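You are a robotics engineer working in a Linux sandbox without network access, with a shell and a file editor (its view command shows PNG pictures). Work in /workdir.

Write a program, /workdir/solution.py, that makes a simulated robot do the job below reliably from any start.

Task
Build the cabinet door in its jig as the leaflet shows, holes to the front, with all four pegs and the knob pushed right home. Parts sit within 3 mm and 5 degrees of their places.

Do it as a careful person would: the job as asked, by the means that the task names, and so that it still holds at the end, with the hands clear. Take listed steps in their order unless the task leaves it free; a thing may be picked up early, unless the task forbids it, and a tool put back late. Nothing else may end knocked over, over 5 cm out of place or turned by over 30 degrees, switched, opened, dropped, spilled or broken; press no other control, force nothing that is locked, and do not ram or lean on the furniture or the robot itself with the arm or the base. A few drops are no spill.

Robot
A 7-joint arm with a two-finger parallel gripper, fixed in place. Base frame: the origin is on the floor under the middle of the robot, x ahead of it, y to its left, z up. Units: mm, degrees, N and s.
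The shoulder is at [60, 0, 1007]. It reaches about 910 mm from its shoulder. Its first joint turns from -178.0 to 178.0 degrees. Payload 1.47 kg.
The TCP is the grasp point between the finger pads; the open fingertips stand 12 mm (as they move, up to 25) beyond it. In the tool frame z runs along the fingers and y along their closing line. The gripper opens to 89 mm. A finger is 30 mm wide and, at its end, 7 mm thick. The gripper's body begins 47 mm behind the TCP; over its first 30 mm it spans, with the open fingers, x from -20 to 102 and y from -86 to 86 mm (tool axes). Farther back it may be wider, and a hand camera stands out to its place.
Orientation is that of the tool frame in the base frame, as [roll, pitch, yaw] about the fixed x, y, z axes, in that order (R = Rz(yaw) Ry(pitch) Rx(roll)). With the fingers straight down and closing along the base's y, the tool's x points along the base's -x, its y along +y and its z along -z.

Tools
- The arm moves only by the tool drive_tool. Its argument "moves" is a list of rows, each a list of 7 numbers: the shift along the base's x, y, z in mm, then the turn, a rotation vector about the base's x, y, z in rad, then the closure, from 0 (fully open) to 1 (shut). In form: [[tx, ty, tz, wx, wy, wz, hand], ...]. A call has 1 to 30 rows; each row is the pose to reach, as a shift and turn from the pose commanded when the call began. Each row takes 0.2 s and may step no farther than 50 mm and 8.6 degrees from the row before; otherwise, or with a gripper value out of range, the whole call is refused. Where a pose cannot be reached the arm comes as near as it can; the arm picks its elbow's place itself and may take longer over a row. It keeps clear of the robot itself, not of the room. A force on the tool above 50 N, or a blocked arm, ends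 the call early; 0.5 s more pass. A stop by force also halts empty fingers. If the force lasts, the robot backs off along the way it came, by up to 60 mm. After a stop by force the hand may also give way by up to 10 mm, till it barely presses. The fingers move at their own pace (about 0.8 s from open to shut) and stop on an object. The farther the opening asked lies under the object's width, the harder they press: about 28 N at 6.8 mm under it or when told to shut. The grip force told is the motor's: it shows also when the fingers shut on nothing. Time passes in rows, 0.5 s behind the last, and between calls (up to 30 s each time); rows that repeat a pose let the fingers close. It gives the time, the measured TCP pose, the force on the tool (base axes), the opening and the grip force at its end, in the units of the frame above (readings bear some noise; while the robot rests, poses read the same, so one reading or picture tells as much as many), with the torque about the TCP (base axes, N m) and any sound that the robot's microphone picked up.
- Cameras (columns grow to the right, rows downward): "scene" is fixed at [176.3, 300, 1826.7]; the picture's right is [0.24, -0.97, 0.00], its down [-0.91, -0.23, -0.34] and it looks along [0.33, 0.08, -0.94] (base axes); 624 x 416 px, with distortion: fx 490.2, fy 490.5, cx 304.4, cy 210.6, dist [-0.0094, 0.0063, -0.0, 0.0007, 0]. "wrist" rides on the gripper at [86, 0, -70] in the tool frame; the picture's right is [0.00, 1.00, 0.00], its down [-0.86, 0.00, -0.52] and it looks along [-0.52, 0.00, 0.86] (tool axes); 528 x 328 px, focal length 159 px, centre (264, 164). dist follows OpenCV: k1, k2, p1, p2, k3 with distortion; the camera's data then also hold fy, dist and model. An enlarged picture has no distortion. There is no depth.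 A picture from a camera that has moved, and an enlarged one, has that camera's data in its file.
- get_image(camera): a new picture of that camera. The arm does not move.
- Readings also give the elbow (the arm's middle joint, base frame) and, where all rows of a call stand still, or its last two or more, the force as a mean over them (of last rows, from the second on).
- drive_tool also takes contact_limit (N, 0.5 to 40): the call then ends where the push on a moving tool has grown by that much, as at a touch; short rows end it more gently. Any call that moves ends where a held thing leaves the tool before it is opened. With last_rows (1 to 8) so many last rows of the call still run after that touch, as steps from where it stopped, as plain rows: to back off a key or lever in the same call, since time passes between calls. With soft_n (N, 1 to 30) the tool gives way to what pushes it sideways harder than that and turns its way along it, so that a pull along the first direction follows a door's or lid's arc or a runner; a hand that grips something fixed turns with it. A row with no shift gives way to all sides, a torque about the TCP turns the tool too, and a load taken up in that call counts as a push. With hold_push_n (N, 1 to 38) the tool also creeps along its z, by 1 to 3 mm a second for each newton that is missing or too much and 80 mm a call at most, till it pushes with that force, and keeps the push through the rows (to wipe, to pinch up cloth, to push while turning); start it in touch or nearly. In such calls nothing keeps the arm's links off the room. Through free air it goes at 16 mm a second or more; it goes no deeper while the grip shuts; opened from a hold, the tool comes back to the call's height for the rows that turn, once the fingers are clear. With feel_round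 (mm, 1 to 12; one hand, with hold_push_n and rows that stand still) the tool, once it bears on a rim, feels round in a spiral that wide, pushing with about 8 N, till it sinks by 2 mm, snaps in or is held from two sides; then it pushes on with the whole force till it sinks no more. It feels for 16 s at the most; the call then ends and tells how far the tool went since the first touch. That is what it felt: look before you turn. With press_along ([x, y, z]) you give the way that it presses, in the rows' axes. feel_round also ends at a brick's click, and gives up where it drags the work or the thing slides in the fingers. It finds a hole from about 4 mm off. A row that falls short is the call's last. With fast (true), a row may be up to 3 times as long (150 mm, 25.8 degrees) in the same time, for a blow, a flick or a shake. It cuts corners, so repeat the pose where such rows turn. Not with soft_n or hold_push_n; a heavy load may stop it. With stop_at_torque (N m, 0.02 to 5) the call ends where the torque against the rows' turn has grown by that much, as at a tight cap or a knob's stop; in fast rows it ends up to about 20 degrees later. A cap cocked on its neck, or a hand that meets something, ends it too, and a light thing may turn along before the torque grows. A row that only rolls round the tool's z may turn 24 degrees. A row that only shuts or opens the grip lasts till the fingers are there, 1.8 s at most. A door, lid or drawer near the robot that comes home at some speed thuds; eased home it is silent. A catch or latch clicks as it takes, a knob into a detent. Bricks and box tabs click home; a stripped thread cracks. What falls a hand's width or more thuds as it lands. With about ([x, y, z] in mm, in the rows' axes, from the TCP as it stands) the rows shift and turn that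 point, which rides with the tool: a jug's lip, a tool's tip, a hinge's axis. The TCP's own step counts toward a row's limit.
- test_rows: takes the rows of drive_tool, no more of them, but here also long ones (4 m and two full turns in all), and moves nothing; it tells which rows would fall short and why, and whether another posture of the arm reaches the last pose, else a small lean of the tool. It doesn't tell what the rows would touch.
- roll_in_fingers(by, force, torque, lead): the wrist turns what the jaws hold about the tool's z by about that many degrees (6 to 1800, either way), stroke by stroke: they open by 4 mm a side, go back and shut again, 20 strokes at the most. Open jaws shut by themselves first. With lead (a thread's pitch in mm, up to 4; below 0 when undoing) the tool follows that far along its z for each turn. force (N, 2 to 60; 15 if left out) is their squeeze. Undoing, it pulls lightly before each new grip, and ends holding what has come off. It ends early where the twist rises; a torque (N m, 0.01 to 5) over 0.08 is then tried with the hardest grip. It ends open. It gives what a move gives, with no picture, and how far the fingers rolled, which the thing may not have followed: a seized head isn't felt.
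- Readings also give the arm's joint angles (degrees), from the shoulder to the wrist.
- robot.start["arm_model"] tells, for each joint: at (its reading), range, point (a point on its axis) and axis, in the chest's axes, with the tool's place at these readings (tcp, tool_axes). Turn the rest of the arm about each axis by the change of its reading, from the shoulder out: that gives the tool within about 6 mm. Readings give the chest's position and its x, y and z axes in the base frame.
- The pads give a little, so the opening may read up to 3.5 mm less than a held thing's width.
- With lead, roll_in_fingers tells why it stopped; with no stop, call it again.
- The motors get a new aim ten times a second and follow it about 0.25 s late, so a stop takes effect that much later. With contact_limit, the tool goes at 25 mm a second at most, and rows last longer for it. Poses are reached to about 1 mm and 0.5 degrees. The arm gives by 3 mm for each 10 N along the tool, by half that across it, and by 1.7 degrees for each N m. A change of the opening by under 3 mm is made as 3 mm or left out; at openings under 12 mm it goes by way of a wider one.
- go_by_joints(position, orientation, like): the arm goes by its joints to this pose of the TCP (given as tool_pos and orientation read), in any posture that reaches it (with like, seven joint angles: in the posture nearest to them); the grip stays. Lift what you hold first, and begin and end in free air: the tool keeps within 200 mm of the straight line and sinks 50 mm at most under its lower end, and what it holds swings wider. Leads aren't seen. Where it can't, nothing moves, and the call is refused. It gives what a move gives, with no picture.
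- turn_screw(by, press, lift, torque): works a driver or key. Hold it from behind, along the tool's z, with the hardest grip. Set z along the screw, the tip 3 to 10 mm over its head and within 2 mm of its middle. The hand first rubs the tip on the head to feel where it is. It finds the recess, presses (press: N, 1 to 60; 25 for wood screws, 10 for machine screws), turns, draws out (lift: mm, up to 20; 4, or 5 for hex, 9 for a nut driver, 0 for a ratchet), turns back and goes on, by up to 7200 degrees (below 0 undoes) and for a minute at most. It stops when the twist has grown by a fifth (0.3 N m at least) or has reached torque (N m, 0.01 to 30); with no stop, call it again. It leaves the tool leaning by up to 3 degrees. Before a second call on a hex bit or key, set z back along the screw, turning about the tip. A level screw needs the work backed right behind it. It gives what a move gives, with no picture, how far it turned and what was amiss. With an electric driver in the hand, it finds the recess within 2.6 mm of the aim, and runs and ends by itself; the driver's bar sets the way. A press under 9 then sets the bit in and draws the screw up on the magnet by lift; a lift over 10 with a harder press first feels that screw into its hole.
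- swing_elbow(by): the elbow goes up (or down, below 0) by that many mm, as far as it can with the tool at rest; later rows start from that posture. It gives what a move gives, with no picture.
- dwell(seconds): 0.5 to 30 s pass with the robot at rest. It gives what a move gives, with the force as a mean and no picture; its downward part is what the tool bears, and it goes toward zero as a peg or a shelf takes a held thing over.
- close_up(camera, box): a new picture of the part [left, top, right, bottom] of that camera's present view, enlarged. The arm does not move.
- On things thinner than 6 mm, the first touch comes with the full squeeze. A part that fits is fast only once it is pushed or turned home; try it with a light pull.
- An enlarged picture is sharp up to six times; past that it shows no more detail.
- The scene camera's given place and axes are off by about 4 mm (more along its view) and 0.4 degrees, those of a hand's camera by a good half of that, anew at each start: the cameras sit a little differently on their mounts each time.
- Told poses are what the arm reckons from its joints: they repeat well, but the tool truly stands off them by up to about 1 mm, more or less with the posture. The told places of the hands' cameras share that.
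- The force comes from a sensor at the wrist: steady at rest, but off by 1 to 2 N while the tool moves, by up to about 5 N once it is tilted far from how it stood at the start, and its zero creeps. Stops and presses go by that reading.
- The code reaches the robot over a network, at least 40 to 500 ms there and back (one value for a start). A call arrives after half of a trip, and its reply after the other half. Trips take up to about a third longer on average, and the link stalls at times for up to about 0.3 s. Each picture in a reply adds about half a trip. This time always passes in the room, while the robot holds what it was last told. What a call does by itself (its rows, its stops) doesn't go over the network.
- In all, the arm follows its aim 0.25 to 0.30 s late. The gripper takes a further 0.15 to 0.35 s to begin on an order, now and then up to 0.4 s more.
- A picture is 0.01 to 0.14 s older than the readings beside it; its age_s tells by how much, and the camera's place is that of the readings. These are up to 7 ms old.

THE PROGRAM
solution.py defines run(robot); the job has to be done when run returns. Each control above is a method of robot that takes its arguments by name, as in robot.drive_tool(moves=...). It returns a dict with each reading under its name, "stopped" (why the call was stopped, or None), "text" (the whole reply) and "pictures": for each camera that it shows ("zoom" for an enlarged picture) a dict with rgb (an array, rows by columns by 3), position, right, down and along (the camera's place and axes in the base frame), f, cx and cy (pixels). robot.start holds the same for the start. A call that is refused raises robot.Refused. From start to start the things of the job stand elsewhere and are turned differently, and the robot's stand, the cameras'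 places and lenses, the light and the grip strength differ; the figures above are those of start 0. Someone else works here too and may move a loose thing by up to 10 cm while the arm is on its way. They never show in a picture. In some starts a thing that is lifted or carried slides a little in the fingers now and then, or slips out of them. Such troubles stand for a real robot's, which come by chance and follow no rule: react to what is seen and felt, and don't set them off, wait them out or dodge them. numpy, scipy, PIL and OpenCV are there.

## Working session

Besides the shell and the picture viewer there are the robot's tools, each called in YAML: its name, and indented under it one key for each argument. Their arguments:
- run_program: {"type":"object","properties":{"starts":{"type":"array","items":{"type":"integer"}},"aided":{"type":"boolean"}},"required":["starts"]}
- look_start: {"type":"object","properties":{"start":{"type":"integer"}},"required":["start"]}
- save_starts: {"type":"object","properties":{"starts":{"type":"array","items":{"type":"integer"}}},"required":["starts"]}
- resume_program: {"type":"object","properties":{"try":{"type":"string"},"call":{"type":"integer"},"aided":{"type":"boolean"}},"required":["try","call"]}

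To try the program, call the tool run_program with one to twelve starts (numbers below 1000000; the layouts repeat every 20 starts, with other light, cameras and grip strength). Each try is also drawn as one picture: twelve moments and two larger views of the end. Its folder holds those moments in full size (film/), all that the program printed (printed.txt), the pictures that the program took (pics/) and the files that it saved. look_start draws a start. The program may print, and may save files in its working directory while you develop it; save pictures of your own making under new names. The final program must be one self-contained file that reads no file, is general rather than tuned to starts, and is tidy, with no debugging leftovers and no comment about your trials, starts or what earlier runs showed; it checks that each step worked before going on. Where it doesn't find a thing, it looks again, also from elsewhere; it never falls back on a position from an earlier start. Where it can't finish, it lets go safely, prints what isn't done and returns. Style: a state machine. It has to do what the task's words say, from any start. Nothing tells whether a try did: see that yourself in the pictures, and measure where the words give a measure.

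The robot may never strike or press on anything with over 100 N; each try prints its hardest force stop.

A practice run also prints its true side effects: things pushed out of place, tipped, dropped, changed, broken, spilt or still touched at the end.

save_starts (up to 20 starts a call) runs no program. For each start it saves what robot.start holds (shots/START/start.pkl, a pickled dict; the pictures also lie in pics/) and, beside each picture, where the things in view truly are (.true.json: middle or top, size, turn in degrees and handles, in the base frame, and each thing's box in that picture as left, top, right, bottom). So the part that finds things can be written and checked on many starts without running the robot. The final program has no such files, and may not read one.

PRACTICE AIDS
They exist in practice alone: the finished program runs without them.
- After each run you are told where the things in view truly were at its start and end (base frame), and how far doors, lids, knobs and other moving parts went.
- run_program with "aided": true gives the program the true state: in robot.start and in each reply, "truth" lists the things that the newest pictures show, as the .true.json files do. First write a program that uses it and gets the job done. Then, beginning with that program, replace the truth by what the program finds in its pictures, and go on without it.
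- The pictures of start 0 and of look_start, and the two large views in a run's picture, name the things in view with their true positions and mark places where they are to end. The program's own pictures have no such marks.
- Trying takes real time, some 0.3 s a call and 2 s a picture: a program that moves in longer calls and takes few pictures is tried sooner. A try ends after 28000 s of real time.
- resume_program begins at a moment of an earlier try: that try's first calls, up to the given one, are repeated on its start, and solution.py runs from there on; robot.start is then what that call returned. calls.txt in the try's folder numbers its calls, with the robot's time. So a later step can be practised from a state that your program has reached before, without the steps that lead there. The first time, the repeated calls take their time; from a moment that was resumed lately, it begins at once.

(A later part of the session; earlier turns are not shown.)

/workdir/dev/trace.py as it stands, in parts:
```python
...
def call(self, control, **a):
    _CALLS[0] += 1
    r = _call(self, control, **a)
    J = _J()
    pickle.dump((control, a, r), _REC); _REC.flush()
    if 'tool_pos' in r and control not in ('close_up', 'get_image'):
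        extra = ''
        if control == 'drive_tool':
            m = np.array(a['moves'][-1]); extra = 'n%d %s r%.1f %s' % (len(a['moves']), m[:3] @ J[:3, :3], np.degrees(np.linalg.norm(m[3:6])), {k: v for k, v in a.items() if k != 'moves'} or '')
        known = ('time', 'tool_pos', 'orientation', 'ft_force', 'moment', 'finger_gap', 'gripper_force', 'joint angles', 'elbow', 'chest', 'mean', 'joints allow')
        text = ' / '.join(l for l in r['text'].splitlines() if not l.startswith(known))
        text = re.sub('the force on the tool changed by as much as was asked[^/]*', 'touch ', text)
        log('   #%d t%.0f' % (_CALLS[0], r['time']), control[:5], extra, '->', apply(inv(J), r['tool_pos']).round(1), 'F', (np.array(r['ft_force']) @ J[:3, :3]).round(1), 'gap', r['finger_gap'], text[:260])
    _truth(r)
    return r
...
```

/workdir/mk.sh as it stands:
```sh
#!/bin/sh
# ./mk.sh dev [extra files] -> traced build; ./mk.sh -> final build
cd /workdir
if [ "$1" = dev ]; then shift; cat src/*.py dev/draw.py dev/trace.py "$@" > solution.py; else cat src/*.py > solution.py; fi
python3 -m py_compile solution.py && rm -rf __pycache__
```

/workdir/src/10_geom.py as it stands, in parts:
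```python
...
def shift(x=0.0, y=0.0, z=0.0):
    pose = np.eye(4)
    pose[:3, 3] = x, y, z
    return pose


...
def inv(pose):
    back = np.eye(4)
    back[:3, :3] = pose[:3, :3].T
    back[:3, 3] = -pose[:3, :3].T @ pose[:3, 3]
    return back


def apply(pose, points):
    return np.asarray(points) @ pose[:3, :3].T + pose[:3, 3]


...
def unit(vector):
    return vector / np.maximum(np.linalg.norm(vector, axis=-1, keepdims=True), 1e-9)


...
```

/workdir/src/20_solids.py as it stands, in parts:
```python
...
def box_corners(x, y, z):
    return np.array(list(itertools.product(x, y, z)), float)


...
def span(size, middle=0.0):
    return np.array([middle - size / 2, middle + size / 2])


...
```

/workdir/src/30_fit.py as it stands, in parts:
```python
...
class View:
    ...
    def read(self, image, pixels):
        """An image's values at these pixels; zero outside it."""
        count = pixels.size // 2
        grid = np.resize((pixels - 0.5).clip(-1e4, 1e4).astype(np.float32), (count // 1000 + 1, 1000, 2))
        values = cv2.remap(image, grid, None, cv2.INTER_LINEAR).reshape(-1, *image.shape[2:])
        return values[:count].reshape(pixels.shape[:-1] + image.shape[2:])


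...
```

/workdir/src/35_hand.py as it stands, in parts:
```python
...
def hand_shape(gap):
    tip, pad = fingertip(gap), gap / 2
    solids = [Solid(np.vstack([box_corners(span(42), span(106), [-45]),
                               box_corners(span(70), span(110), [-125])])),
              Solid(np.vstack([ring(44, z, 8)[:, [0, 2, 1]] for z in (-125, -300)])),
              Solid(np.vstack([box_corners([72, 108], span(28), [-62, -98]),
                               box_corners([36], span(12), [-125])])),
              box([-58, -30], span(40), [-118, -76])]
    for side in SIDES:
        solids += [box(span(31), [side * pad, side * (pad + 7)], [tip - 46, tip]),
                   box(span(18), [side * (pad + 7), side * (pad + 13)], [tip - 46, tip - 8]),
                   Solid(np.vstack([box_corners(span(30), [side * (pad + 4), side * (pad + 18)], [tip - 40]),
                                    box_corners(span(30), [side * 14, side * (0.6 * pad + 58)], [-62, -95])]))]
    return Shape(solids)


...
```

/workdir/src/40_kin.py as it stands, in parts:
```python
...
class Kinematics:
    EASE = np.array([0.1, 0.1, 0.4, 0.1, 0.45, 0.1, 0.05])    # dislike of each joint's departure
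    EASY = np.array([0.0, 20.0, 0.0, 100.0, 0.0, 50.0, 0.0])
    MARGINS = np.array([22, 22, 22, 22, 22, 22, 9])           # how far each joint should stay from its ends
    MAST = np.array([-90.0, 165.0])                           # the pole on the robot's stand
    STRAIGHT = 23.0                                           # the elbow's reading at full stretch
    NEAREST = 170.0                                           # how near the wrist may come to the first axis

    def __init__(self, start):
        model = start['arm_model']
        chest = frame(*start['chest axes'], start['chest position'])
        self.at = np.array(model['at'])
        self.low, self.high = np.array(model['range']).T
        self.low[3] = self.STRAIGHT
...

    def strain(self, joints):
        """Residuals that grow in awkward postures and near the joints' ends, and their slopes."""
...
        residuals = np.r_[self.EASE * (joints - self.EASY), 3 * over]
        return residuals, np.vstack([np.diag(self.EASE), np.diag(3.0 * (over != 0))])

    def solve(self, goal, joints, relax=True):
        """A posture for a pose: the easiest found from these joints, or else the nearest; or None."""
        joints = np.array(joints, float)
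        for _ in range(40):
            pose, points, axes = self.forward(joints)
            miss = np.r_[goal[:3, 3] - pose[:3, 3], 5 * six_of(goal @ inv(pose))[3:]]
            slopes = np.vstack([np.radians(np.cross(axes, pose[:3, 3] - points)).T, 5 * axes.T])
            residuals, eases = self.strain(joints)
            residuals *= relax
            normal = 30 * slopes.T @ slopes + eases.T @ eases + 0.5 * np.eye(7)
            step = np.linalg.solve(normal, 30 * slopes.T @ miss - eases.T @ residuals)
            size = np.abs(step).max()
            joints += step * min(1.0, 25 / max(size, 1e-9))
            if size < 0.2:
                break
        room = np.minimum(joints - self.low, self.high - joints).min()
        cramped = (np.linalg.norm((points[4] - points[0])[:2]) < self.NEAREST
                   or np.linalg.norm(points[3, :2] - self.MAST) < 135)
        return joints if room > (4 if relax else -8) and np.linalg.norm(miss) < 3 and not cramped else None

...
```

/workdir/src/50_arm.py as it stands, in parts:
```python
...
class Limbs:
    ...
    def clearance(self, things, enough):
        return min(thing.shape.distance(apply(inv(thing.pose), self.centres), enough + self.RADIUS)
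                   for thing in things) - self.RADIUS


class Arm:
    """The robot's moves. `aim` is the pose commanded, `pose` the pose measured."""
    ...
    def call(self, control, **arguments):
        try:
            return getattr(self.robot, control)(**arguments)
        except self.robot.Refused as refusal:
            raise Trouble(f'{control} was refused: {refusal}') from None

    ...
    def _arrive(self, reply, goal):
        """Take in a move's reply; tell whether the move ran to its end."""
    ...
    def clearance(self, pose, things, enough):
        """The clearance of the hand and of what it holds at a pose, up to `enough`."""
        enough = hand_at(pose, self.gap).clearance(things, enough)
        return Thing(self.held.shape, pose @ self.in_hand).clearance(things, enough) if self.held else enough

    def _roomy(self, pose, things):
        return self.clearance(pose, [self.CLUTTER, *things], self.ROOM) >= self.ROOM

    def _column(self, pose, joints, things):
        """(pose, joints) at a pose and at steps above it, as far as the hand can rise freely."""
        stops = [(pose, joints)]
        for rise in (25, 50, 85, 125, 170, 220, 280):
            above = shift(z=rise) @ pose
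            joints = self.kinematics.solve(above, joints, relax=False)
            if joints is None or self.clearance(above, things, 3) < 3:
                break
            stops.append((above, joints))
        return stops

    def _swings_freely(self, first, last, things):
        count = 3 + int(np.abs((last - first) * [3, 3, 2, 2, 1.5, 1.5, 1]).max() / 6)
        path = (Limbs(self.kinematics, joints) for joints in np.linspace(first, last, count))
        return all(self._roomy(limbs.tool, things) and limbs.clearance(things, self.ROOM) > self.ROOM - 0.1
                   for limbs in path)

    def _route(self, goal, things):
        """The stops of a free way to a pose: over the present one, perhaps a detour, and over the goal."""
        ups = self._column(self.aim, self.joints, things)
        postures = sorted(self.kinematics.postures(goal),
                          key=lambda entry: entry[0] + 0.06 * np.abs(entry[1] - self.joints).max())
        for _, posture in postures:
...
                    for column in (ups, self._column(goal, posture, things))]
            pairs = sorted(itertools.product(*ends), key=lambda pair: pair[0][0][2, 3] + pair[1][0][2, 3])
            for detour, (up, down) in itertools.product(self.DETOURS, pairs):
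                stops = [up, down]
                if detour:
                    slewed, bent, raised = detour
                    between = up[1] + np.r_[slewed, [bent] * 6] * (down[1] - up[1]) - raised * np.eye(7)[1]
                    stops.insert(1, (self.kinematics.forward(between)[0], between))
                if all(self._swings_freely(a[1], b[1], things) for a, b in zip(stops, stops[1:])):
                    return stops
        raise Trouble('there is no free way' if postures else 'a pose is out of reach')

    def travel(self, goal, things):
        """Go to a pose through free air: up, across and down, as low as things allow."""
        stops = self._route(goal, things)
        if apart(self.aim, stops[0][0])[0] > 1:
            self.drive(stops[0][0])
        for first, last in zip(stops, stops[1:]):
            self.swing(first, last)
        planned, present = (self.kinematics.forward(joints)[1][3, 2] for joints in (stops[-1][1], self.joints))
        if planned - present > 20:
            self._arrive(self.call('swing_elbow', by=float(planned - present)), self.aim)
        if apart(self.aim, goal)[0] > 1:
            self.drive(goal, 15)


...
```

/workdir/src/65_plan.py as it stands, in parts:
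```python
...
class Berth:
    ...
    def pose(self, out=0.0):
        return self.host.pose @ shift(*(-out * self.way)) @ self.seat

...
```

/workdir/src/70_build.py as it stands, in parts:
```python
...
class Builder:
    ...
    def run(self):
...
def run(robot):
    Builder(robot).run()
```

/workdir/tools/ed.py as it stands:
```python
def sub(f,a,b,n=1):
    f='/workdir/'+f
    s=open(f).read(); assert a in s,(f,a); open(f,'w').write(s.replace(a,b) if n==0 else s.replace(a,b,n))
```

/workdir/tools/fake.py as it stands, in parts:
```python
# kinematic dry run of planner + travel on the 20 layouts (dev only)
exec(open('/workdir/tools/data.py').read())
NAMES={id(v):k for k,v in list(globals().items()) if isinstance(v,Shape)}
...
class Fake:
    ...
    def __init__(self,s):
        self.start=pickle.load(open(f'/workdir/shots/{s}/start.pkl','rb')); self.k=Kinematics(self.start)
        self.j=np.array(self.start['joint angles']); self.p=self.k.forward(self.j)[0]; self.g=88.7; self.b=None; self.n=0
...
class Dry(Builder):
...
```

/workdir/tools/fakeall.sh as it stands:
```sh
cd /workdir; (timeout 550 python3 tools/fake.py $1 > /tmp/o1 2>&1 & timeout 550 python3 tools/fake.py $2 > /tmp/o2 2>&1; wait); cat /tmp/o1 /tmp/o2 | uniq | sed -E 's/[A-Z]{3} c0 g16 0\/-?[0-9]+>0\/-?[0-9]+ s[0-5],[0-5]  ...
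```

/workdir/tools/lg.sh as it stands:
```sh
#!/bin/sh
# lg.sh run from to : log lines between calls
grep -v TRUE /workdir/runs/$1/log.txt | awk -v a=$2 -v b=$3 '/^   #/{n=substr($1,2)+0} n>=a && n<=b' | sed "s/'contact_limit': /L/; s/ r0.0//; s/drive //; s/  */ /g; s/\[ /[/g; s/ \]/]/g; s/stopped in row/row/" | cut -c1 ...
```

```bash
cd /workdir && cat > /tmp/e.py <<'E'
import sys; sys.path.insert(0,'/workdir/tools')
from ed import sub
sub('src/40_kin.py','''    def strain(self, joints):''','''    def strain(self, joints, relax=True):''')
sub('src/40_kin.py','''np.r_[self.EASE * (joints - self.EASY), 3 * over]''','''np.r_[relax * self.EASE * (joints - self.EASY), 3 * over]''')
sub('src/40_kin.py','''np.diag(self.EASE),''','''np.diag(relax * self.EASE),''')
sub('src/40_kin.py','''self.strain(joints)
            residuals *= relax
''','''self.strain(joints, relax)
''')
sub('src/40_kin.py','''                   or np.linalg.norm(points[3, :2] - self.MAST) < 135)''','''                   or relax and np.linalg.norm(points[3, :2] - self.MAST) < 135)''')
sub('src/50_arm.py','''[1][3, 2] for joints in''','''[1][3] for joints in''')
sub('src/50_arm.py','''        if planned - present > 20:
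            self._arrive(self.call('swing_elbow', by=float(planned - present)), self.aim)''','''        if np.linalg.norm(planned - present) > 50 and present[2] < planned[2]:
            self._arrive(self.call('swing_elbow', by=float(planned[2] - present[2] + 10)), self.aim)''')
sub('dev/trace.py',"'gap', r['finger_gap'], text[:260])","'gap', r['finger_gap'], text[:260], np.round(r['joint angles']).astype(int) if control != 'drive_tool' or len(a['moves']) > 7 and 'contact_limit' not in a else '')")
E
python3 /tmp/e.py && sh tools/fakeall.sh "0 2 3 4 5 7 8 9 10" "1 6 11 12 13 14 15 16 17 18 19" 2>&1 | cut -c1-300
```

```text
0 18s swings 980 END c15 g16 18/89v>18/89v s0,0 | PAN c5 g16 15/-180^>15/-180^ s0,0 | PAN c5 g16 15/0^>15/0^ s0,0 | KNO c19 g16 45/59^>45/90v s0,1
2 29s swings 981 KNO c20 g16 72/116^>9/0v PERCH s5,0 | KNO c10 g16 0/0>18/90v s0,0
3 14s swings 883 KNO c10 g16 72/135^>18/90v s3,0
carry: there is no free way
Not done: right panel, knob stile, lower left peg, lower right peg, upper left peg, upper right peg, knob
4 5s swings 289 PAN c3 g16 15/0v>15/0v s0,0
5 11s swings 878 KNO c10 g16 0/95>18/90v s0,0
7 11s swings 851 KNO c10 g16 0/-16>18/90v s0,0
8 13s swings 886 KNO c10 g16 72/135^>18/90v s4,0
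9 10s swings 862 KNO c10 g16 0/92>18/90v s0,0
10 11s swings 907 HIN c11 g16 0/-180>0/-180 s0,0 | KNO c10 g16 0/7>18/90v s0,0
1 28s swings 877 KNO c40 g16 18/123v>63/0^ PERCH s0,8 | KNO c10 g16 0/0>18/90v s0,0
6 12s swings 867 PEG c16 g5 25/82v>25/90v s11,0 | KNO c30 g10 14/-74>18/90v s0,0
11 11s swings 894 KNO c10 g16 0/13>18/90v s0,0
approach: there is no free way
Not done: right panel, knob stile, lower left peg, lower right peg, upper left peg, upper right peg, knob
12 11s swings 291 END c15 g16 18/89v>18/89v s0,0 | PAN c5 g16 15/0^>15/0^ s0,0
13 10s swings 842 KNO c10 g16 0/-57>18/90v s0,0
approach: there is no free way
Not done: right panel, knob stile, lower left peg, lower right peg, upper left peg, upper right peg, knob
14 11s swings 288 END c15 g16 18/89v>18/89v s0,0 | PAN c5 g16 15/0^>15/0^ s0,0
15 14s swings 893 KNO c14 g16 60/14^>30/90v s6,0
16 17s swings 1072 END c15 g16 18/89v>18/89v s0,0 | PAN c5 g16 15/-180^>15/-180^ s0,0 | PAN c5 g16 15/0^>15/0^ s0,0 | KNO c15 g5 14/-127>0/90 PERCH s0,0 | KNO c14 g16 12/90v>30/90v s0,1
17 13s swings 948 END c15 g16 18/89v>18/89v s0,0 | PAN c5 g16 15/-180^>15/-180^ s0,0 | PAN c5 g16 15/0^>15/0^ s0,0 | KNO c34 g5 12/77v>30/90v s0,1
18 10s swings 812 KNO c14 g16 12/44v>30/90v s0,0
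19 11s swings 871 KNO c10 g16 0/76>18/90v s0,0
```

```bash
cd /workdir && cat > /tmp/e.py <<'E'
import sys; sys.path.insert(0,'/workdir/tools')
from ed import sub
sub('src/40_kin.py','''        over = joints - np.clip(joints, self.low + self.MARGINS, self.high - self.MARGINS)''','''        margins = self.MARGINS * relax
        over = joints - np.clip(joints, self.low + margins, self.high - margins)''')
E
python3 /tmp/e.py && sh tools/fakeall.sh "4 12" "14 1" 2>&1 | cut -c1-300
```

```text
4 12s swings 725 PAN c3 g16 15/0v>15/0v s0,0 | KNO c14 g16 60/30^>30/90v s1,0
12 14s swings 775 END c15 g16 18/89v>18/89v s0,0 | PAN c5 g16 15/0^>15/0^ s0,0 | PAN c6 g16 30/0^>30/0^ s0,0 | PEG c9 g16 25/90v>25/90v s0,10 | KNO c9 g16 36/-8^>9/0^ PERCH s0,0 | KNO c10 g16 0/0>18/90v s0,0
OOR [ 42.74  43.17  12.16  39.89 -23.45  98.72  93.4 ]
approach: a pose is out of reach
14 18s swings 799 END c15 g16 18/89v>18/89v s0,0 | PAN c5 g16 15/0^>15/0^ s0,0 | PAN c6 g16 30/0^>30/0^ s0,0 | PEG c15 g16 25/90v>25/90v s0,10 | KNO c20 g5 29/-24>0/90 PERCH s5,0 | KNO c10 g16 0/-90>18/90v s0,0
1 26s swings 861 KNO c40 g16 18/123v>63/0^ PERCH s0,8 | KNO c10 g16 0/0>18/90v s0,0
```

```bash
cd /workdir && cat > /tmp/e.py <<'E'
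import sys; sys.path.insert(0,'/workdir/tools')
from ed import sub
sub('src/40_kin.py','''margins = self.MARGINS * relax''','''margins = self.MARGINS if relax else 5''')
sub('src/40_kin.py','''[22, 22, 22, 22, 22, 22, 9]''','''[22, 22, 22, 12, 22, 22, 9]''')
sub('src/40_kin.py','''STRAIGHT = 23.0                                           # the elbow's reading at full stretch''','''STRAIGHT = 33.0                                           # the elbow's reading near full stretch''')
sub('src/40_kin.py','''room > (4 if relax else -8)''','''room > 3''')
E
python3 /tmp/e.py && sh tools/fakeall.sh "4 12 0 16" "14 1 17" 2>&1 | cut -c1-300; ./mk.sh dev
```

```text
carry: there is no free way
Not done: right panel, knob stile, lower left peg, lower right peg, upper left peg, upper right peg, knob
4 5s swings 286 PAN c3 g16 15/0v>15/0v s0,0
approach: there is no free way
Not done: right panel, knob stile, lower left peg, lower right peg, upper left peg, upper right peg, knob
12 10s swings 287 END c15 g16 18/89v>18/89v s0,0 | PAN c5 g16 15/0^>15/0^ s0,0
0 17s swings 986 END c15 g16 18/89v>18/89v s0,0 | PAN c5 g16 15/-180^>15/-180^ s0,0 | PAN c5 g16 15/0^>15/0^ s0,0 | KNO c19 g16 45/59^>45/90v s0,1
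OOR [ -7.34  -2.38  49.18 129.57   8.47  22.17 170.28]
fit: a pose is out of reach
OOR [ -8.82  -2.48  50.67 129.5    8.61  22.31 170.23]
fit: a pose is out of reach
OOR [ -8.82  -2.48  50.67 129.5    8.61  22.31 170.23]
fit: a pose is out of reach
OOR [ -8.82  -2.48  50.67 129.5    8.61  22.31 170.23]
fit: a pose is out of reach
OOR [ -8.82  -2.48  50.67 129.5    8.61  22.31 170.23]
fit: a pose is out of reach
Not done: knob
16 21s swings 1155 END c15 g16 18/89v>18/89v s0,0 | PAN c5 g16 15/-180^>15/-180^ s0,0 | PAN c5 g16 15/0^>15/0^ s0,0 | KNO c15 g5 14/-127>0/90 PERCH s0,0 | KNO c14 g16 12/90v>30/90v s0,1 | KNO c14 g16 12/90v>30/90v s0,1 | KNO c14 g16 12/90v>30/90v s0,1 | KNO c14 g16 12/90v>30/90v s0,1 | KNO c14 g16 1
approach: there is no free way
Not done: right panel, knob stile, lower left peg, lower right peg, upper left peg, upper right peg, knob
14 10s swings 284 END c15 g16 18/89v>18/89v s0,0 | PAN c5 g16 15/0^>15/0^ s0,0
1 27s swings 859 KNO c40 g16 18/123v>63/0^ PERCH s0,8 | KNO c10 g16 0/0>18/90v s0,0
OOR [  9.96  -3.16  31.96 131.7    8.47  21.2  170.19]
fit: a pose is out of reach
OOR [ -9.11  -2.49  50.96 129.5    8.64  22.3  170.23]
fit: a pose is out of reach
OOR [ -9.11  -2.49  50.96 129.5    8.64  22.3  170.23]
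fit: a pose is out of reach
OOR [ -9.11  -2.49  50.96 129.5    8.64  22.3  170.23]
fit: a pose is out of reach
OOR [ -9.11  -2.49  50.96 129.5    8.64  22.3  170.23]
fit: a pose is out of reach
Not done: knob
17 17s swings 1051 END c15 g16 18/89v>18/89v s0,0 | PAN c5 g16 15/-180^>15/-180^ s0,0 | PAN c5 g16 15/0^>15/0^ s0,0 | KNO c34 g5 12/77v>30/90v s0,1 | KNO c14 g16 12/90v>30/90v s0,1 | KNO c14 g16 12/90v>30/90v s0,1 | KNO c14 g16 12/90v>30/90v s0,1 | KNO c14 g16 12/90v>30/90v s0,1
```

```bash
cd /workdir && cat > /tmp/e.py <<'E'
import sys; sys.path.insert(0,'/workdir/tools')
from ed import sub
s=open('/workdir/src/50_arm.py').read()
a=s.index('    def _column(self'); b=s.index('    def _swings_freely')
s=s[:a]+'''    def _exits(self, pose, joints, things):
        """The roomy stops (pose, joints) at a pose, straight above it, and above it toward the robot."""
        stops = [(pose, joints)]
        for way in (Z, Z - 0.6 * unit(pose[:3, 3] * [1, 1, 0])):
            raised = joints
            for rise in (25, 50, 85, 125, 170, 220, 280):
                above = shift(*(rise * way)) @ pose
                raised = self.kinematics.solve(above, raised, relax=False)
                if raised is None or self.clearance(above, things, 3) < 3:
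                    break
                stops.append((above, raised))
            else:
                break
        return [stop for stop in stops if self._roomy(stop[0], things)]

'''+s[b:]
open('/workdir/src/50_arm.py','w').write(s)
sub('src/50_arm.py','ups = self._column(','ups = self._exits(')
sub('src/50_arm.py','''            ends = [[stop for stop in column if self._roomy(stop[0], things)]
                    for column in (ups, self._column(goal, posture, things))]
            pairs = sorted(itertools.product(*ends), key''','''            downs = self._exits(goal, posture, things)
            pairs = sorted(itertools.product(ups, downs), key''')
sub('src/50_arm.py','0.06 * np.abs','0.015 * np.abs')
sub('tools/fake.py',"self.k=Kinematics(self.start)","self.k=Kinematics(self.start); self.k.low-=6; self.k.high+=6")
E
python3 /tmp/e.py && sh tools/fakeall.sh "4 12 0 16" "14 1 17" 2>&1 | cut -c1-300; ./mk.sh dev
```

```text
carry: there is no free way
Not done: right panel, knob stile, lower left peg, lower right peg, upper left peg, upper right peg, knob
4 5s swings 271 PAN c3 g16 15/0v>15/0v s0,0
12 16s swings 836 END c15 g16 18/89v>18/89v s0,0 | PAN c5 g16 15/0^>15/0^ s0,0 | PAN c6 g16 30/0^>30/0^ s0,0 | PEG c9 g16 25/90v>25/90v s0,10 | KNO c9 g16 36/-8^>9/0^ PERCH s0,0 | KNO c10 g16 0/0>18/90v s0,0
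0 18s swings 958 END c15 g16 18/89v>18/89v s0,0 | PAN c5 g16 15/-180^>15/-180^ s0,0 | PAN c5 g16 15/0^>15/0^ s0,0 | KNO c19 g16 45/59^>45/90v s0,1
16 18s swings 1054 END c15 g16 18/89v>18/89v s0,0 | PAN c5 g16 15/-180^>15/-180^ s0,0 | PAN c5 g16 15/0^>15/0^ s0,0 | KNO c15 g5 14/-127>0/90 PERCH s0,0 | KNO c14 g16 12/90v>30/90v s0,1
14 20s swings 867 END c15 g16 18/89v>18/89v s0,0 | PAN c5 g16 15/0^>15/0^ s0,0 | PAN c6 g16 30/0^>30/0^ s0,0 | PEG c15 g16 25/90v>25/90v s0,10 | KNO c20 g5 29/-24>0/90 PERCH s5,0 | KNO c10 g16 0/-90>18/90v s0,0
1 29s swings 919 KNO c40 g16 18/123v>63/0^ PERCH s0,8 | KNO c10 g16 0/0>18/90v s0,0
17 15s swings 935 END c15 g16 18/89v>18/89v s0,0 | PAN c5 g16 15/-180^>15/-180^ s0,0 | PAN c5 g16 15/0^>15/0^ s0,0 | KNO c34 g5 12/77v>30/90v s0,1
```

```bash
cd /workdir && cat > /tmp/d.py <<'E'
import sys; sys.argv=['x']
exec(open('/workdir/tools/fake.py').read())
_e=Arm._exits; L=[]
def ex(self,pose,joints,things):
    r=_e(self,pose,joints,things); L.append((apply(inv(b.bench.jig.pose),pose[:3,3]).round(),joints.round(),[(apply(inv(b.bench.jig.pose),p[:3,3]).round(),round(j[3])) for p,j in r])); return r
Arm._exits=ex
b=Dry(4); b.find_jig=b.choose; b.recover=lambda:None; b.run()
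for l in L[-5:]: print(l)
E
python3 /tmp/d.py
```

```text
carry: there is no free way
(array([-64., -50., 344.]), array([ 39.,  14.,   1.,  81.,  -0.,  86., -94.]), [(array([-64., -50., 344.]), 81), (array([-64., -50., 369.]), 75), (array([-64., -50., 394.]), 68), (array([-64., -50., 429.]), 57), (array([-66., -65., 369.]), 80), (array([-68., -80., 394.]), 78), (array([ -71., -100.,  429.]), 75), (array([ -75., -124.,  469.]), 69), (array([ -79., -151.,  514.]), 60), (array([ -83., -181.,  564.]), 43)])
(array([-64.,   0., 248.]), array([ 41.,  24.,   0.,  82.,  -0.,  74., -94.]), [(array([-64.,   0., 248.]), 82), (array([-64.,   0., 273.]), 78), (array([-64.,   0., 298.]), 73), (array([-64.,   0., 333.]), 65), (array([-64.,   0., 373.]), 53), (array([-66., -15., 273.]), 83), (array([-68., -30., 298.]), 83), (array([-71., -51., 333.]), 83), (array([-74., -74., 373.]), 82), (array([ -77., -101.,  418.]), 78), (array([ -81., -131.,  468.]), 72), (array([ -86., -166.,  528.]), 59)])
(array([248.,  26., 177.]), array([  23.,   50.,   -7.,   55.,   -9.,   69., -114.]), [(array([248.,  26., 227.]), 45), (array([233.,  -0., 227.]), 64), (array([222., -18., 262.]), 67), (array([209., -39., 302.]), 70), (array([195., -62., 347.]), 71), (array([180., -88., 397.]), 69), (array([ 161., -118.,  457.]), 63)])
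(array([264.,  26., 155.]), array([  22.,   52.,   -8.,   54.,   -7.,   67., -115.]), [])
(array([ 67., -50., 344.]), array([  36.,   16.,   -4.,   80.,  -14.,   81., -101.]), [(array([ 67., -50., 344.]), 80), (array([ 67., -50., 369.]), 75), (array([ 67., -50., 394.]), 68), (array([ 67., -50., 429.]), 57), (array([ 67., -50., 469.]), 36), (array([ 61., -64., 369.]), 79), (array([ 56., -78., 394.]), 78), (array([ 49., -98., 429.]), 75), (array([  41., -120.,  469.]), 70), (array([  31., -146.,  514.]), 62), (array([  21., -174.,  564.]), 48)])
```

```bash
cd /workdir && cat > /tmp/e.py <<'E'
import sys; sys.path.insert(0,'/workdir/tools')
from ed import sub
sub('src/35_hand.py','''box_corners([72, 108], span(28), [-62, -98]),
                               box_corners([36], span(12), [-125])''','''box_corners([70, 111], span(38), [-60, -100]),
                               box_corners([36], span(20), [-125])''')
sub('src/50_arm.py','self.clearance(above, things, 3) < 3','self.clearance(above, things, 0) < 0')
E
python3 /tmp/e.py && sh tools/fakeall.sh "4 12 0 16 2" "14 1 17 6 3" 2>&1 | cut -c1-300; ./mk.sh dev
```

```text
4 13s swings 842 PAN c3 g16 15/0^>15/0^ s0,0 | KNO c14 g16 60/30^>30/90v s1,0
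12 16s swings 836 END c15 g16 18/89v>18/89v s0,0 | PAN c5 g16 15/0^>15/0^ s0,0 | PAN c6 g16 30/0^>30/0^ s0,0 | PEG c9 g16 25/90v>25/90v s0,10 | KNO c9 g16 36/-8^>9/0^ PERCH s0,0 | KNO c10 g16 0/0>18/90v s0,0
0 17s swings 961 END c15 g16 18/89v>18/89v s0,0 | PAN c5 g16 15/-180^>15/-180^ s0,0 | PAN c5 g16 15/0^>15/0^ s0,0 | KNO c19 g16 45/59^>45/90v s0,1
16 17s swings 1059 END c15 g16 18/89v>18/89v s0,0 | PAN c5 g16 15/-180^>15/-180^ s0,0 | PAN c5 g16 15/0^>15/0^ s0,0 | KNO c15 g5 14/-127>0/90 PERCH s0,0 | KNO c14 g16 12/90v>30/90v s0,1
2 28s swings 956 KNO c20 g16 72/116^>9/0v PERCH s5,0 | KNO c10 g16 0/0>18/90v s0,0
14 17s swings 865 END c15 g16 18/89v>18/89v s0,0 | PAN c5 g16 15/0^>15/0^ s0,0 | PAN c6 g16 30/0^>30/0^ s0,0 | PEG c15 g16 25/90v>25/90v s0,10 | KNO c20 g5 29/-24>0/90 PERCH s5,0 | KNO c10 g16 0/-90>18/90v s0,0
1 28s swings 909 KNO c40 g16 18/123v>63/0^ PERCH s0,8 | KNO c10 g16 0/0>18/90v s0,0
17 14s swings 935 END c15 g16 18/89v>18/89v s0,0 | PAN c5 g16 15/-180^>15/-180^ s0,0 | PAN c5 g16 15/0^>15/0^ s0,0 | KNO c34 g5 12/77v>30/90v s0,1
6 12s swings 894 PAN c3 g16 15/-180^>15/-180^ s0,0 | PEG c16 g5 25/82v>25/90v s2,0 | KNO c30 g10 14/-74>18/90v s0,0
3 13s swings 856 KNO c10 g16 72/135^>18/90v s3,0
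```

run_program:
  starts: [0,1,12,6]
  aided: true

```text
start 0: the program ran to its end; ended at 383 s after 263 calls; force stops 0; side effects: shk rail b is still touched; picture: runs/016_start0/film.png
truly, at the start (base frame, mm): hinge stile middle [404.0, 416.0, 762.0], turned -43.0 degrees; knob stile middle [344.0, 390.0, 762.0], turned -48.0 degrees; end rail middle [212.0, 559.0, 829.0], turned -45.0 degrees; middle rail middle [269.0, 615.0, 829.0], turned -45.0 degrees; end rail middle [325.0, 672.0, 829.0], turned 135.0 degrees; door panel middle [636.0, 269.0, 808.0], turned -45.0 degrees; door panel middle [686.0, 318.0, 808.0], turned -45.0 degrees; square peg middle [527.0, 244.0, 766.0], turned -45.0 degrees; square peg middle [550.0, 215.0, 766.0], turned -43.0 degrees; square peg middle [583.0, 187.0, 766.0], turned -45.0 degrees; square peg middle [607.0, 159.0, 766.0], turned -42.0 degrees; wooden knob middle [649.0, 122.0, 772.0], turned -45.0 degrees
truly, at the end (base frame, mm): hinge stile middle [485.0, 485.0, 802.0], turned -45.0 degrees; knob stile middle [344.0, 390.0, 762.0], turned -48.0 degrees; end rail middle [395.0, 575.0, 880.0], turned -45.0 degrees; middle rail middle [485.0, 485.0, 880.0], turned -45.0 degrees; end rail middle [330.0, 682.0, 862.0], turned 135.0 degrees; door panel middle [636.0, 269.0, 808.0], turned -45.0 degrees; door panel middle [686.0, 318.0, 808.0], turned -45.0 degrees; square peg middle [527.0, 244.0, 766.0], turned -45.0 degrees; square peg middle [550.0, 215.0, 766.0], turned -43.0 degrees; square peg middle [583.0, 187.0, 766.0], turned -45.0 degrees; square peg middle [607.0, 159.0, 766.0], turned -42.0 degrees; wooden knob middle [649.0, 122.0, 772.0], turned -45.0 degrees
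fit: the right rail is not seen in the fingers
fit: the right rail does not go in
fit: the right rail does not go in
recover: there is nowhere to put the right rail
recover: there is nowhere to put the right rail
recover: there is nowhere to put the right rail
recover: there is nowhere to put the right rail
recover: there is nowhere to put the right rail
recover: there is nowhere to put the right rail
recover: there is nowhere to put the right rail
Not done: right rail, left panel, right panel, knob stile, lower left peg, lower right peg, upper left peg, upper right peg, knob

start 1: the program ran to its end; ended at 576 s after 366 calls; force stops 0; side effects: none; picture: runs/016_start1/film.png
truly, at the start (base frame, mm): hinge stile middle [439.0, 244.0, 762.0], turned -46.0 degrees; knob stile middle [407.0, 179.0, 762.0], turned -46.0 degrees; end rail middle [247.0, 382.0, 829.0], turned -45.0 degrees; middle rail middle [304.0, 438.0, 829.0], turned -45.0 degrees; end rail middle [361.0, 495.0, 829.0], turned 135.0 degrees; door panel middle [672.0, 92.0, 808.0], turned -45.0 degrees; door panel middle [721.0, 142.0, 808.0], turned -45.0 degrees; square peg middle [561.0, 69.0, 766.0], turned -40.0 degrees; square peg middle [590.0, 39.0, 766.0], turned -45.0 degrees; square peg middle [619.0, 11.0, 766.0], turned -45.0 degrees; square peg middle [647.0, -18.0, 766.0], turned -45.0 degrees; wooden knob middle [739.0, -82.0, 760.0], turned -42.0 degrees
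truly, at the end (base frame, mm): hinge stile middle [519.0, 307.0, 802.0], turned -45.0 degrees; knob stile middle [520.0, 308.0, 957.0], turned -45.0 degrees; end rail middle [429.0, 398.0, 880.0], turned -45.0 degrees; middle rail middle [519.0, 308.0, 880.0], turned -45.0 degrees; end rail middle [610.0, 217.0, 880.0], turned 135.0 degrees; door panel middle [475.0, 352.0, 879.0], turned -45.0 degrees; door panel middle [564.0, 263.0, 879.0], turned -45.0 degrees; square peg middle [602.0, 210.0, 950.0], turned -45.0 degrees; square peg middle [422.0, 390.0, 950.0], turned -45.0 degrees; square peg middle [602.0, 209.0, 810.0], turned -45.0 degrees; square peg middle [422.0, 390.0, 810.0], turned -45.0 degrees; wooden knob middle [556.0, 246.0, 961.0], turned -45.0 degrees

start 12: the program ran to its end; ended at 381 s after 238 calls; force stops 0; side effects: shk peg is still touched; picture: runs/016_start12/film.png
truly, at the start (base frame, mm): hinge stile middle [531.0, 331.0, 762.0], turned -41.0 degrees; knob stile middle [463.0, 247.0, 762.0], turned -48.0 degrees; end rail middle [318.0, 453.0, 829.0], turned -45.0 degrees; middle rail middle [375.0, 509.0, 829.0], turned -45.0 degrees; end rail middle [431.0, 566.0, 829.0], turned 135.0 degrees; door panel middle [742.0, 163.0, 808.0], turned -45.0 degrees; door panel middle [792.0, 212.0, 808.0], turned -45.0 degrees; square peg middle [630.0, 138.0, 766.0], turned -48.0 degrees; square peg middle [661.0, 110.0, 766.0], turned -45.0 degrees; square peg middle [692.0, 77.0, 766.0], turned -51.0 degrees; square peg middle [720.0, 53.0, 766.0], turned -44.0 degrees; wooden knob middle [818.0, -41.0, 751.0], turned 37.0 degrees
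truly, at the end (base frame, mm): hinge stile middle [589.0, 380.0, 820.0], turned -45.0 degrees; knob stile middle [602.0, 367.0, 974.0], turned -45.0 degrees; end rail middle [507.0, 463.0, 912.0], turned -45.0 degrees; middle rail middle [595.0, 374.0, 897.0], turned -45.0 degrees; end rail middle [685.0, 284.0, 882.0], turned 135.0 degrees; door panel middle [551.0, 419.0, 904.0], turned -45.0 degrees; door panel middle [640.0, 329.0, 889.0], turned -45.0 degrees; square peg middle [493.0, 462.0, 843.0], turned -45.0 degrees; square peg middle [661.0, 110.0, 766.0], turned -45.0 degrees; square peg middle [692.0, 77.0, 766.0], turned -51.0 degrees; square peg middle [720.0, 53.0, 766.0], turned -44.0 degrees; wooden knob middle [818.0, -41.0, 751.0], turned 37.0 degrees
check: the lower left peg does not go right home
carry: there is no free way
carry: there is no free way
carry: there is no free way
carry: there is no free way
carry: there is no free way
carry: there is no free way
carry: there is no free way
carry: there is no free way
Not done: lower left peg, lower right peg, upper left peg, upper right peg, knob

start 6: the program ran to its end; ended at 748 s after 430 calls; force stops 0; side effects: none; picture: runs/016_start6/film.png
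truly, at the start (base frame, mm): hinge stile middle [328.0, 322.0, 762.0], turned -43.0 degrees; knob stile middle [258.0, 271.0, 762.0], turned -58.0 degrees; end rail middle [106.0, 453.0, 829.0], turned -45.0 degrees; middle rail middle [163.0, 509.0, 829.0], turned -45.0 degrees; end rail middle [219.0, 566.0, 829.0], turned 135.0 degrees; door panel middle [530.0, 163.0, 808.0], turned -45.0 degrees; door panel middle [580.0, 212.0, 808.0], turned -45.0 degrees; square peg middle [428.0, 136.0, 766.0], turned -53.0 degrees; square peg middle [452.0, 104.0, 766.0], turned -44.0 degrees; square peg middle [488.0, 75.0, 766.0], turned -44.0 degrees; square peg middle [506.0, 53.0, 766.0], turned -45.0 degrees; wooden knob middle [538.0, -22.0, 751.0], turned -176.0 degrees
truly, at the end (base frame, mm): hinge stile middle [378.0, 378.0, 802.0], turned -45.0 degrees; knob stile middle [377.0, 378.0, 957.0], turned -45.0 degrees; end rail middle [287.0, 468.0, 880.0], turned -45.0 degrees; middle rail middle [378.0, 378.0, 880.0], turned -45.0 degrees; end rail middle [468.0, 288.0, 880.0], turned 135.0 degrees; door panel middle [333.0, 423.0, 879.0], turned -45.0 degrees; door panel middle [423.0, 332.0, 879.0], turned -45.0 degrees; square peg middle [279.0, 461.0, 950.0], turned -45.0 degrees; square peg middle [460.0, 281.0, 950.0], turned 46.0 degrees; square peg middle [460.0, 281.0, 810.0], turned -46.0 degrees; square peg middle [280.0, 461.0, 810.0], turned -45.0 degrees; wooden knob middle [414.0, 316.0, 961.0], turned 137.0 degrees
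carry: stopped in row 12: the held thing left the tool; the commanded pose is now the measured one
carry: stopped in row 6: the held thing left the tool; the commanded pose is now the measured one
```

```bash
cd /workdir && grep -n "== .*right rail" runs/016_start0/log.txt | head -5; sh tools/lg.sh 016_start0 98 135 190
```

```text
145:== approach right rail cpu 21
150:== grasp right rail cpu 22
158:== carry right rail cpu 22
170:== fit right rail cpu 23
177:== recover right rail cpu 23
 #98 t183 n17 [126.7 -23.09 3.68] r117.9 -> [7.8 -2.2 306.7] F [-0.2 0.2 -0.7] gap 44.8 [70 21 -26 84 9 60 60]
 #99 t188 n17 [119.72 -51.22 -1.42] r117.9 -> [126.9 -53.8 306.] F [0. 0. -0.2] gap 44.8 [80 13 -49 98 16 56 161]
 #100 t190 n6 [-0. -0. -85.] -> [127.1 -53.2 220.5] F [-0.1 0.3 -0.8] gap 44.8 
 M016 sight_held sup 0.43 sh 0.45 n 569 END_RAIL at [125.6 -58.6 168.1] d [-1.52 -8.7 -6.68] [-2.47 0.1 0.12] | door at [-0.2 0.2 -0.2] d [-0.2 0.22 -0.21] [-0.2 -0.03 -0.06] | cam [-0.52 0.
== fit right rail cpu 23
 #104 t195 n3 [1.15 57.28 6.73] r2.3 {L6.0} -> [128.1 3.8 227.3] F [-0.1 -0.6 -0.2] gap 44.8 
 M017 sight_held sup 0.31 sh 0.24 n 566 END_RAIL at [127.5 -0.3 179.1] d [0.93 -0.85 4.37] [-5.06 -0.55 0.07] | door at [0.1 -0.1 -0.3] d [0.33 -0.32 -0.1] [0.04 -0.03 0.02] | cam [-0.41 -0.
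 M018 sight_held sup 0.39 sh 0.34 n 555 END_RAIL at [127.8 0.2 171.9] d [1.16 -0.38 -2.78] [-6.6 -0.33 -0.01] | door at [0.2 -0.1 -0.3] d [0.04 -0.02 -0.02] [-0.02 -0.02 -0.] | cam [-0.44 -0
!! TROUBLE the right rail is not seen in the fingers
== recover right rail cpu 23
== carry right rail cpu 23
 #111 t203 n4 [0. 0. 85.] -> [128.3 3.6 312.7] F [-0.1 0.4 -0.8] gap 44.8 
 #112 t208 n18 [-131.98 28.52 -18.4] r124.6 -> [-4. 32.6 294.3] F [0.1 0.1 -0.6] gap 44.8 [65 28 -21 76 8 60 56]
 #113 t212 n17 [-123.9 4.47 -11.63] r117.7 -> [-126.9 36.9 282.4] F [-0.4 0.1 -0.8] gap 44.8 [62 33 -2 68 -7 62 -44]
 #114 t216 n17 [-116.53 -13.77 -1.06] r117.7 -> [-243.7 23.3 281.1] F [-0.1 0.2 -0.7] gap 44.8 [62 40 16 60 -22 65 -146]
 #115 t219 n6 [0. -0. -85.] -> [-243.9 23.6 196.5] F [-0.1 0.4 -0.4] gap 44.8 
 M019 sight_held sup 0.33 sh 0.35 n 310 END_RAIL at [-244.4 20.8 141.1] d [0.91 -0.15 -2.77] [-6.82 -0.21 -0.02] | RAIL_RACK at [-245.1 -60.4 -0.1] d [-0.21 -0.58 0.14] [-0.04 -0. -0.] | cam
== fit right rail cpu 26
 #119 t223 n2 [-0.92 -6.9 -17.19] r6.8 {L6.0} -> [-245.4 17.5 186.] F [-0. 0.6 0.4] gap 44.8 row 2: touch 
 M020 sight_held sup 0.31 sh 0.32 n 313 END_RAIL at [-245.6 19.3 130.6] d [0.4 -1.38 -0.08] [-0.9 -0.35 -0.09] | RAIL_RACK at [-245.1 -60.5 0.1] d [0.05 -0.09 0.16] [0.1 -0. -0.02] | cam [0.
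 M021 sight_held sup 0.71 sh 0.79 n 315 END_RAIL at [-245.3 20.1 117.2] d [0.63 -0.57 -13.44] [-4.14 -0.02 -0.23] | RAIL_RACK at [-245.1 -60.6 0.1] d [-0.04 -0.03 -0.] [0.01 -0. -0.02] | cam
 #126 t228 n2 [-0.81 -7.52 7.05] r6.7 {L6.0} -> [-246.6 10.5 192.6] F [-0.2 0.4 -0.5] gap 44.8 
 M022 sight_held sup 0.52 sh 0.73 n 332 END_RAIL at [-246.6 20.9 125.] d [0.21 0.04 0.44] [0.03 -0.08 -0.03] | RAIL_RACK at [-245. -60.6 -0.] d [0.1 -0.02 -0.08] [-0.05 -0. 0.01] | cam [-0.2
 #130 t231 n1 [-0.02 0.14 -0.58] r0.1 -> [-246.4 10.3 191.6] F [-0.1 0.5 -0.4] gap 44.8 
 #131 t233 n2 [-0.04 0.02 -38.] {L6.0} -> [-246.4 10.5 184.9] F [-0. 0.7 0.8] gap 44.8 row 1: touch 
 #132 t236 n19 [-0.04 0.02 -37.97] {L15.0} -> [-246.7 13.4 184.9] F [-0.4 0.4 -0.3] gap 44.8 row 10: touch 
 M023 sight_held sup 0.50 sh 0.70 n 356 END_RAIL at [-246.7 22. 117.] d [0.23 -3.21 -0.47] [-3.49 -0.21 -0.03] | RAIL_RACK at [-245.3 -60.6 -0.1] d [-0.27 -0.04 -0.05] [-0.03 -0. 0.01] | cam
```

```bash
cd /workdir && sh tools/lg.sh 016_start1 328 370 190
```

```text
 #330 t520 n1 [0.31 -0.55 0.17] r0.1 -> [-8.8 -107.5 34.3] F [0.6 -1.3 1.1] gap 27.9 
 #331 t521 n1 [0. 0.1 -7.5] {L6.0} -> [-8.8 -107.1 27.1] F [0.1 -1.8 3.2] gap 27.9 
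== release knob cpu 51
 #332 t523 n1 [0. 0. 0.] -> [-8.7 -107.4 26.2] F [0.5 -1.1 1.] gap 43.6 
 #333 t524 n5 [-53.17 -0.5 27.8] -> [-61.7 -108.1 54.5] F [0.6 -1.1 1.1] gap 43.6 
== approach knob cpu 51
 #334 t527 n7 [-0. -0. 170.] -> [-61.2 -107.9 224.4] F [0.4 -1.3 1.1] gap 43.6 
 #335 t530 n11 [75.98 0.57 -131.84] r62.4 -> [14.1 -107.4 92.4] F [0.3 0.3 -0.4] gap 43.6 [22 9 7 131 -1 41 75]
 M059 confirm sup 0.19 sh 0.21 n 242 KNOB at [-0.5 -107.3 11.7] d [-0.75 2.47 0.59] [0.02 -0.19 12.54]
 M060 confirm sup 0.59 sh 0.62 n 234 KNOB at [-8. -105.1 11.4] d [0.3 0.41 0.27] [1.94 0.3 -1.91]
 M061 confirm sup 0.23 sh 0.25 n 291 KNOB at [5.2 -105.8 21.] d [-0.38 -1.33 0.51] [6.14 5.3 1.17]
 M062 confirm sup 0.21 sh 0.24 n 294 KNOB at [5.2 -105.7 21.3] d [-0.38 -1.25 0.81] [6.44 3.67 -1.9]
 M063 confirm sup 0.21 sh 0.24 n 300 KNOB at [3.7 -104.5 21.] d [-1.79 -0.02 0.49] [-0.7 -0.02 -0.95]
== grasp knob cpu 52
 #337 t532 n1 [0. 0. 0.] -> [14.2 -107.4 92.4] F [0.6 0.2 -0.3] gap 43.6 
 #338 t533 n1 [-7.82 2.33 0.18] r2.6 -> [7. -105.3 93.3] F [0.6 0.3 0.1] gap 43.6 
 #339 t536 n3 [-0.28 2.03 -59.96] {L8.0} -> [6.3 -103.8 32.8] F [0.5 0.4 -0.1] gap 43.6 
 #340 t538 n1 [0. 0. 0.] -> [6.4 -103.6 32.8] F [0.6 0.3 -0.3] gap 27.9 
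 #341 t539 n4 [0. 0. 35.] -> [6.3 -103.1 67.7] F [0.6 0.1 -0.2] gap 27.9 
== carry knob cpu 52
 #342 t541 n2 [-0. 0. 25.] -> [6.2 -103.5 93.] F [0.6 0.3 -0.4] gap 27.9 
 #343 t544 n14 [64.43 -0.62 145.62] r92.8 -> [70.3 -103.4 238.5] F [0.4 0.2 -0.1] gap 27.9 [16 -10 4 131 12 44 148]
 M064 sight_held sup 0.46 sh 0.54 n 282 KNOB at [70.7 -83.6 222.1] d [0.46 0.82 -1.06] [-0.06 -0.02 0.17] | door at [-0.7 -0.7 0.7] d [-0.71 -0.67 0.66] [0.19 -0. -0.09] | cam [-0.31 -0.2 0.
== fit knob cpu 53
 #346 t548 n2 [-1.33 47.6 1.51] r0.4 {L6.0} -> [69.4 -56. 240.2] F [0.8 0.3 -0.1] gap 27.9 
 M065 sight_held sup 0.45 sh 0.56 n 251 KNOB at [69.1 -36. 223.7] d [-0.76 0.1 -0.24] [0.2 -0.01 0.16] | door at [-1.1 0.1 0.1] d [-0.42 0.76 -0.61] [-0.18 0.02 -0.04] | cam [-0.39 -0.22 -0.
 #349 t549 n1 [0.33 1.43 -0.14] r0.4 -> [69.4 -55.3 239.8] F [0.8 0.5 -0.3] gap 27.9 
 #350 t551 n1 [0.05 22. 0.] {L6.0} -> [69.1 -33.1 238.9] F [0.9 0.1 -1.5] gap 27.9 
 #351 t554 n13 [0.06 25.68 0.] {L15.0} -> [70.4 -24.9 240.5] F [-0.1 -7.1 0.9] gap 27.9 heard: snap / row 9: touch 
== release knob cpu 53
 #352 t556 n1 [0. 0. 0.] -> [70.5 -25.4 240.5] F [0.6 0.1 0.] gap 43.6 
 #353 t558 n5 [-0.1 -18.01 57.23] -> [70. -41.7 296.9] F [0.8 0.5 -0.1] gap 43.6 
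== check knob cpu 53
 M066 check sup 0.50 sh 0.58 n 303 KNOB at [69.4 -18.8 221.5] d [0.53 -0.74 -0.57] [0.01 -0.02 0.13] | door at [-1.3 0.8 -0.2] d [-0.2 0.75 -0.27] [0.21 0. 0.15] | cam [-0. -0. 0.]
== press knob cpu 53
 #356 t560 n1 [0. 0. 0.] -> [69.8 -41.4 296.5] F [0.8 0.5 -0.2] gap 0.0 
 #357 t562 n2 [-0.18 -59.77 -9.13] r12.8 -> [69.9 -101.6 288.] F [0.7 0.4 0.1] gap 0.0 
 #358 t565 n3 [-0.03 30.2 -51.85] {L6.0} -> [69. -70.9 236.] F [0.6 0.5 0.1] gap 0.0 
 #359 t569 n21 [-0.01 40.84 0.16] {L22.0} -> [69.6 -50.3 237.4] F [-0.7 -9.8 3.1] gap 0.0 row 17: touch 
 #360 t571 n5 [0.01 -22.21 -0.09] -> [69.2 -69.3 236.1] F [0.8 0.7 -0.1] gap 0.0 
 #361 t572 n5 [0.03 -30.2 51.85] -> [69.5 -100.5 287.9] F [1.1 0.4 -0.2] gap 0.0 
 #362 t574 n1 [0. 0. 0.] -> [69.4 -100.3 287.9] F [0.8 0.4 -0.1] gap 30.0 
 M067 check sup 0.57 sh 0.65 n 663 KNOB at [69.4 -18.2 221.2] d [0.03 0.59 -0.25] [0.05 -0.03 0.1] | door at [-0.8 0.1 0.1] d [0.51 -0.74 0.36] [-0.17 -0. -0.04] | cam [-0.32 0.44 -2.98]
== inspect cpu 53
 #365 t576 n3 [-68.8 -37.3 -86.81] r5.2 -> [0.4 -137.2 201.9] F [0.4 0.2 0.1] gap 30.0 
```

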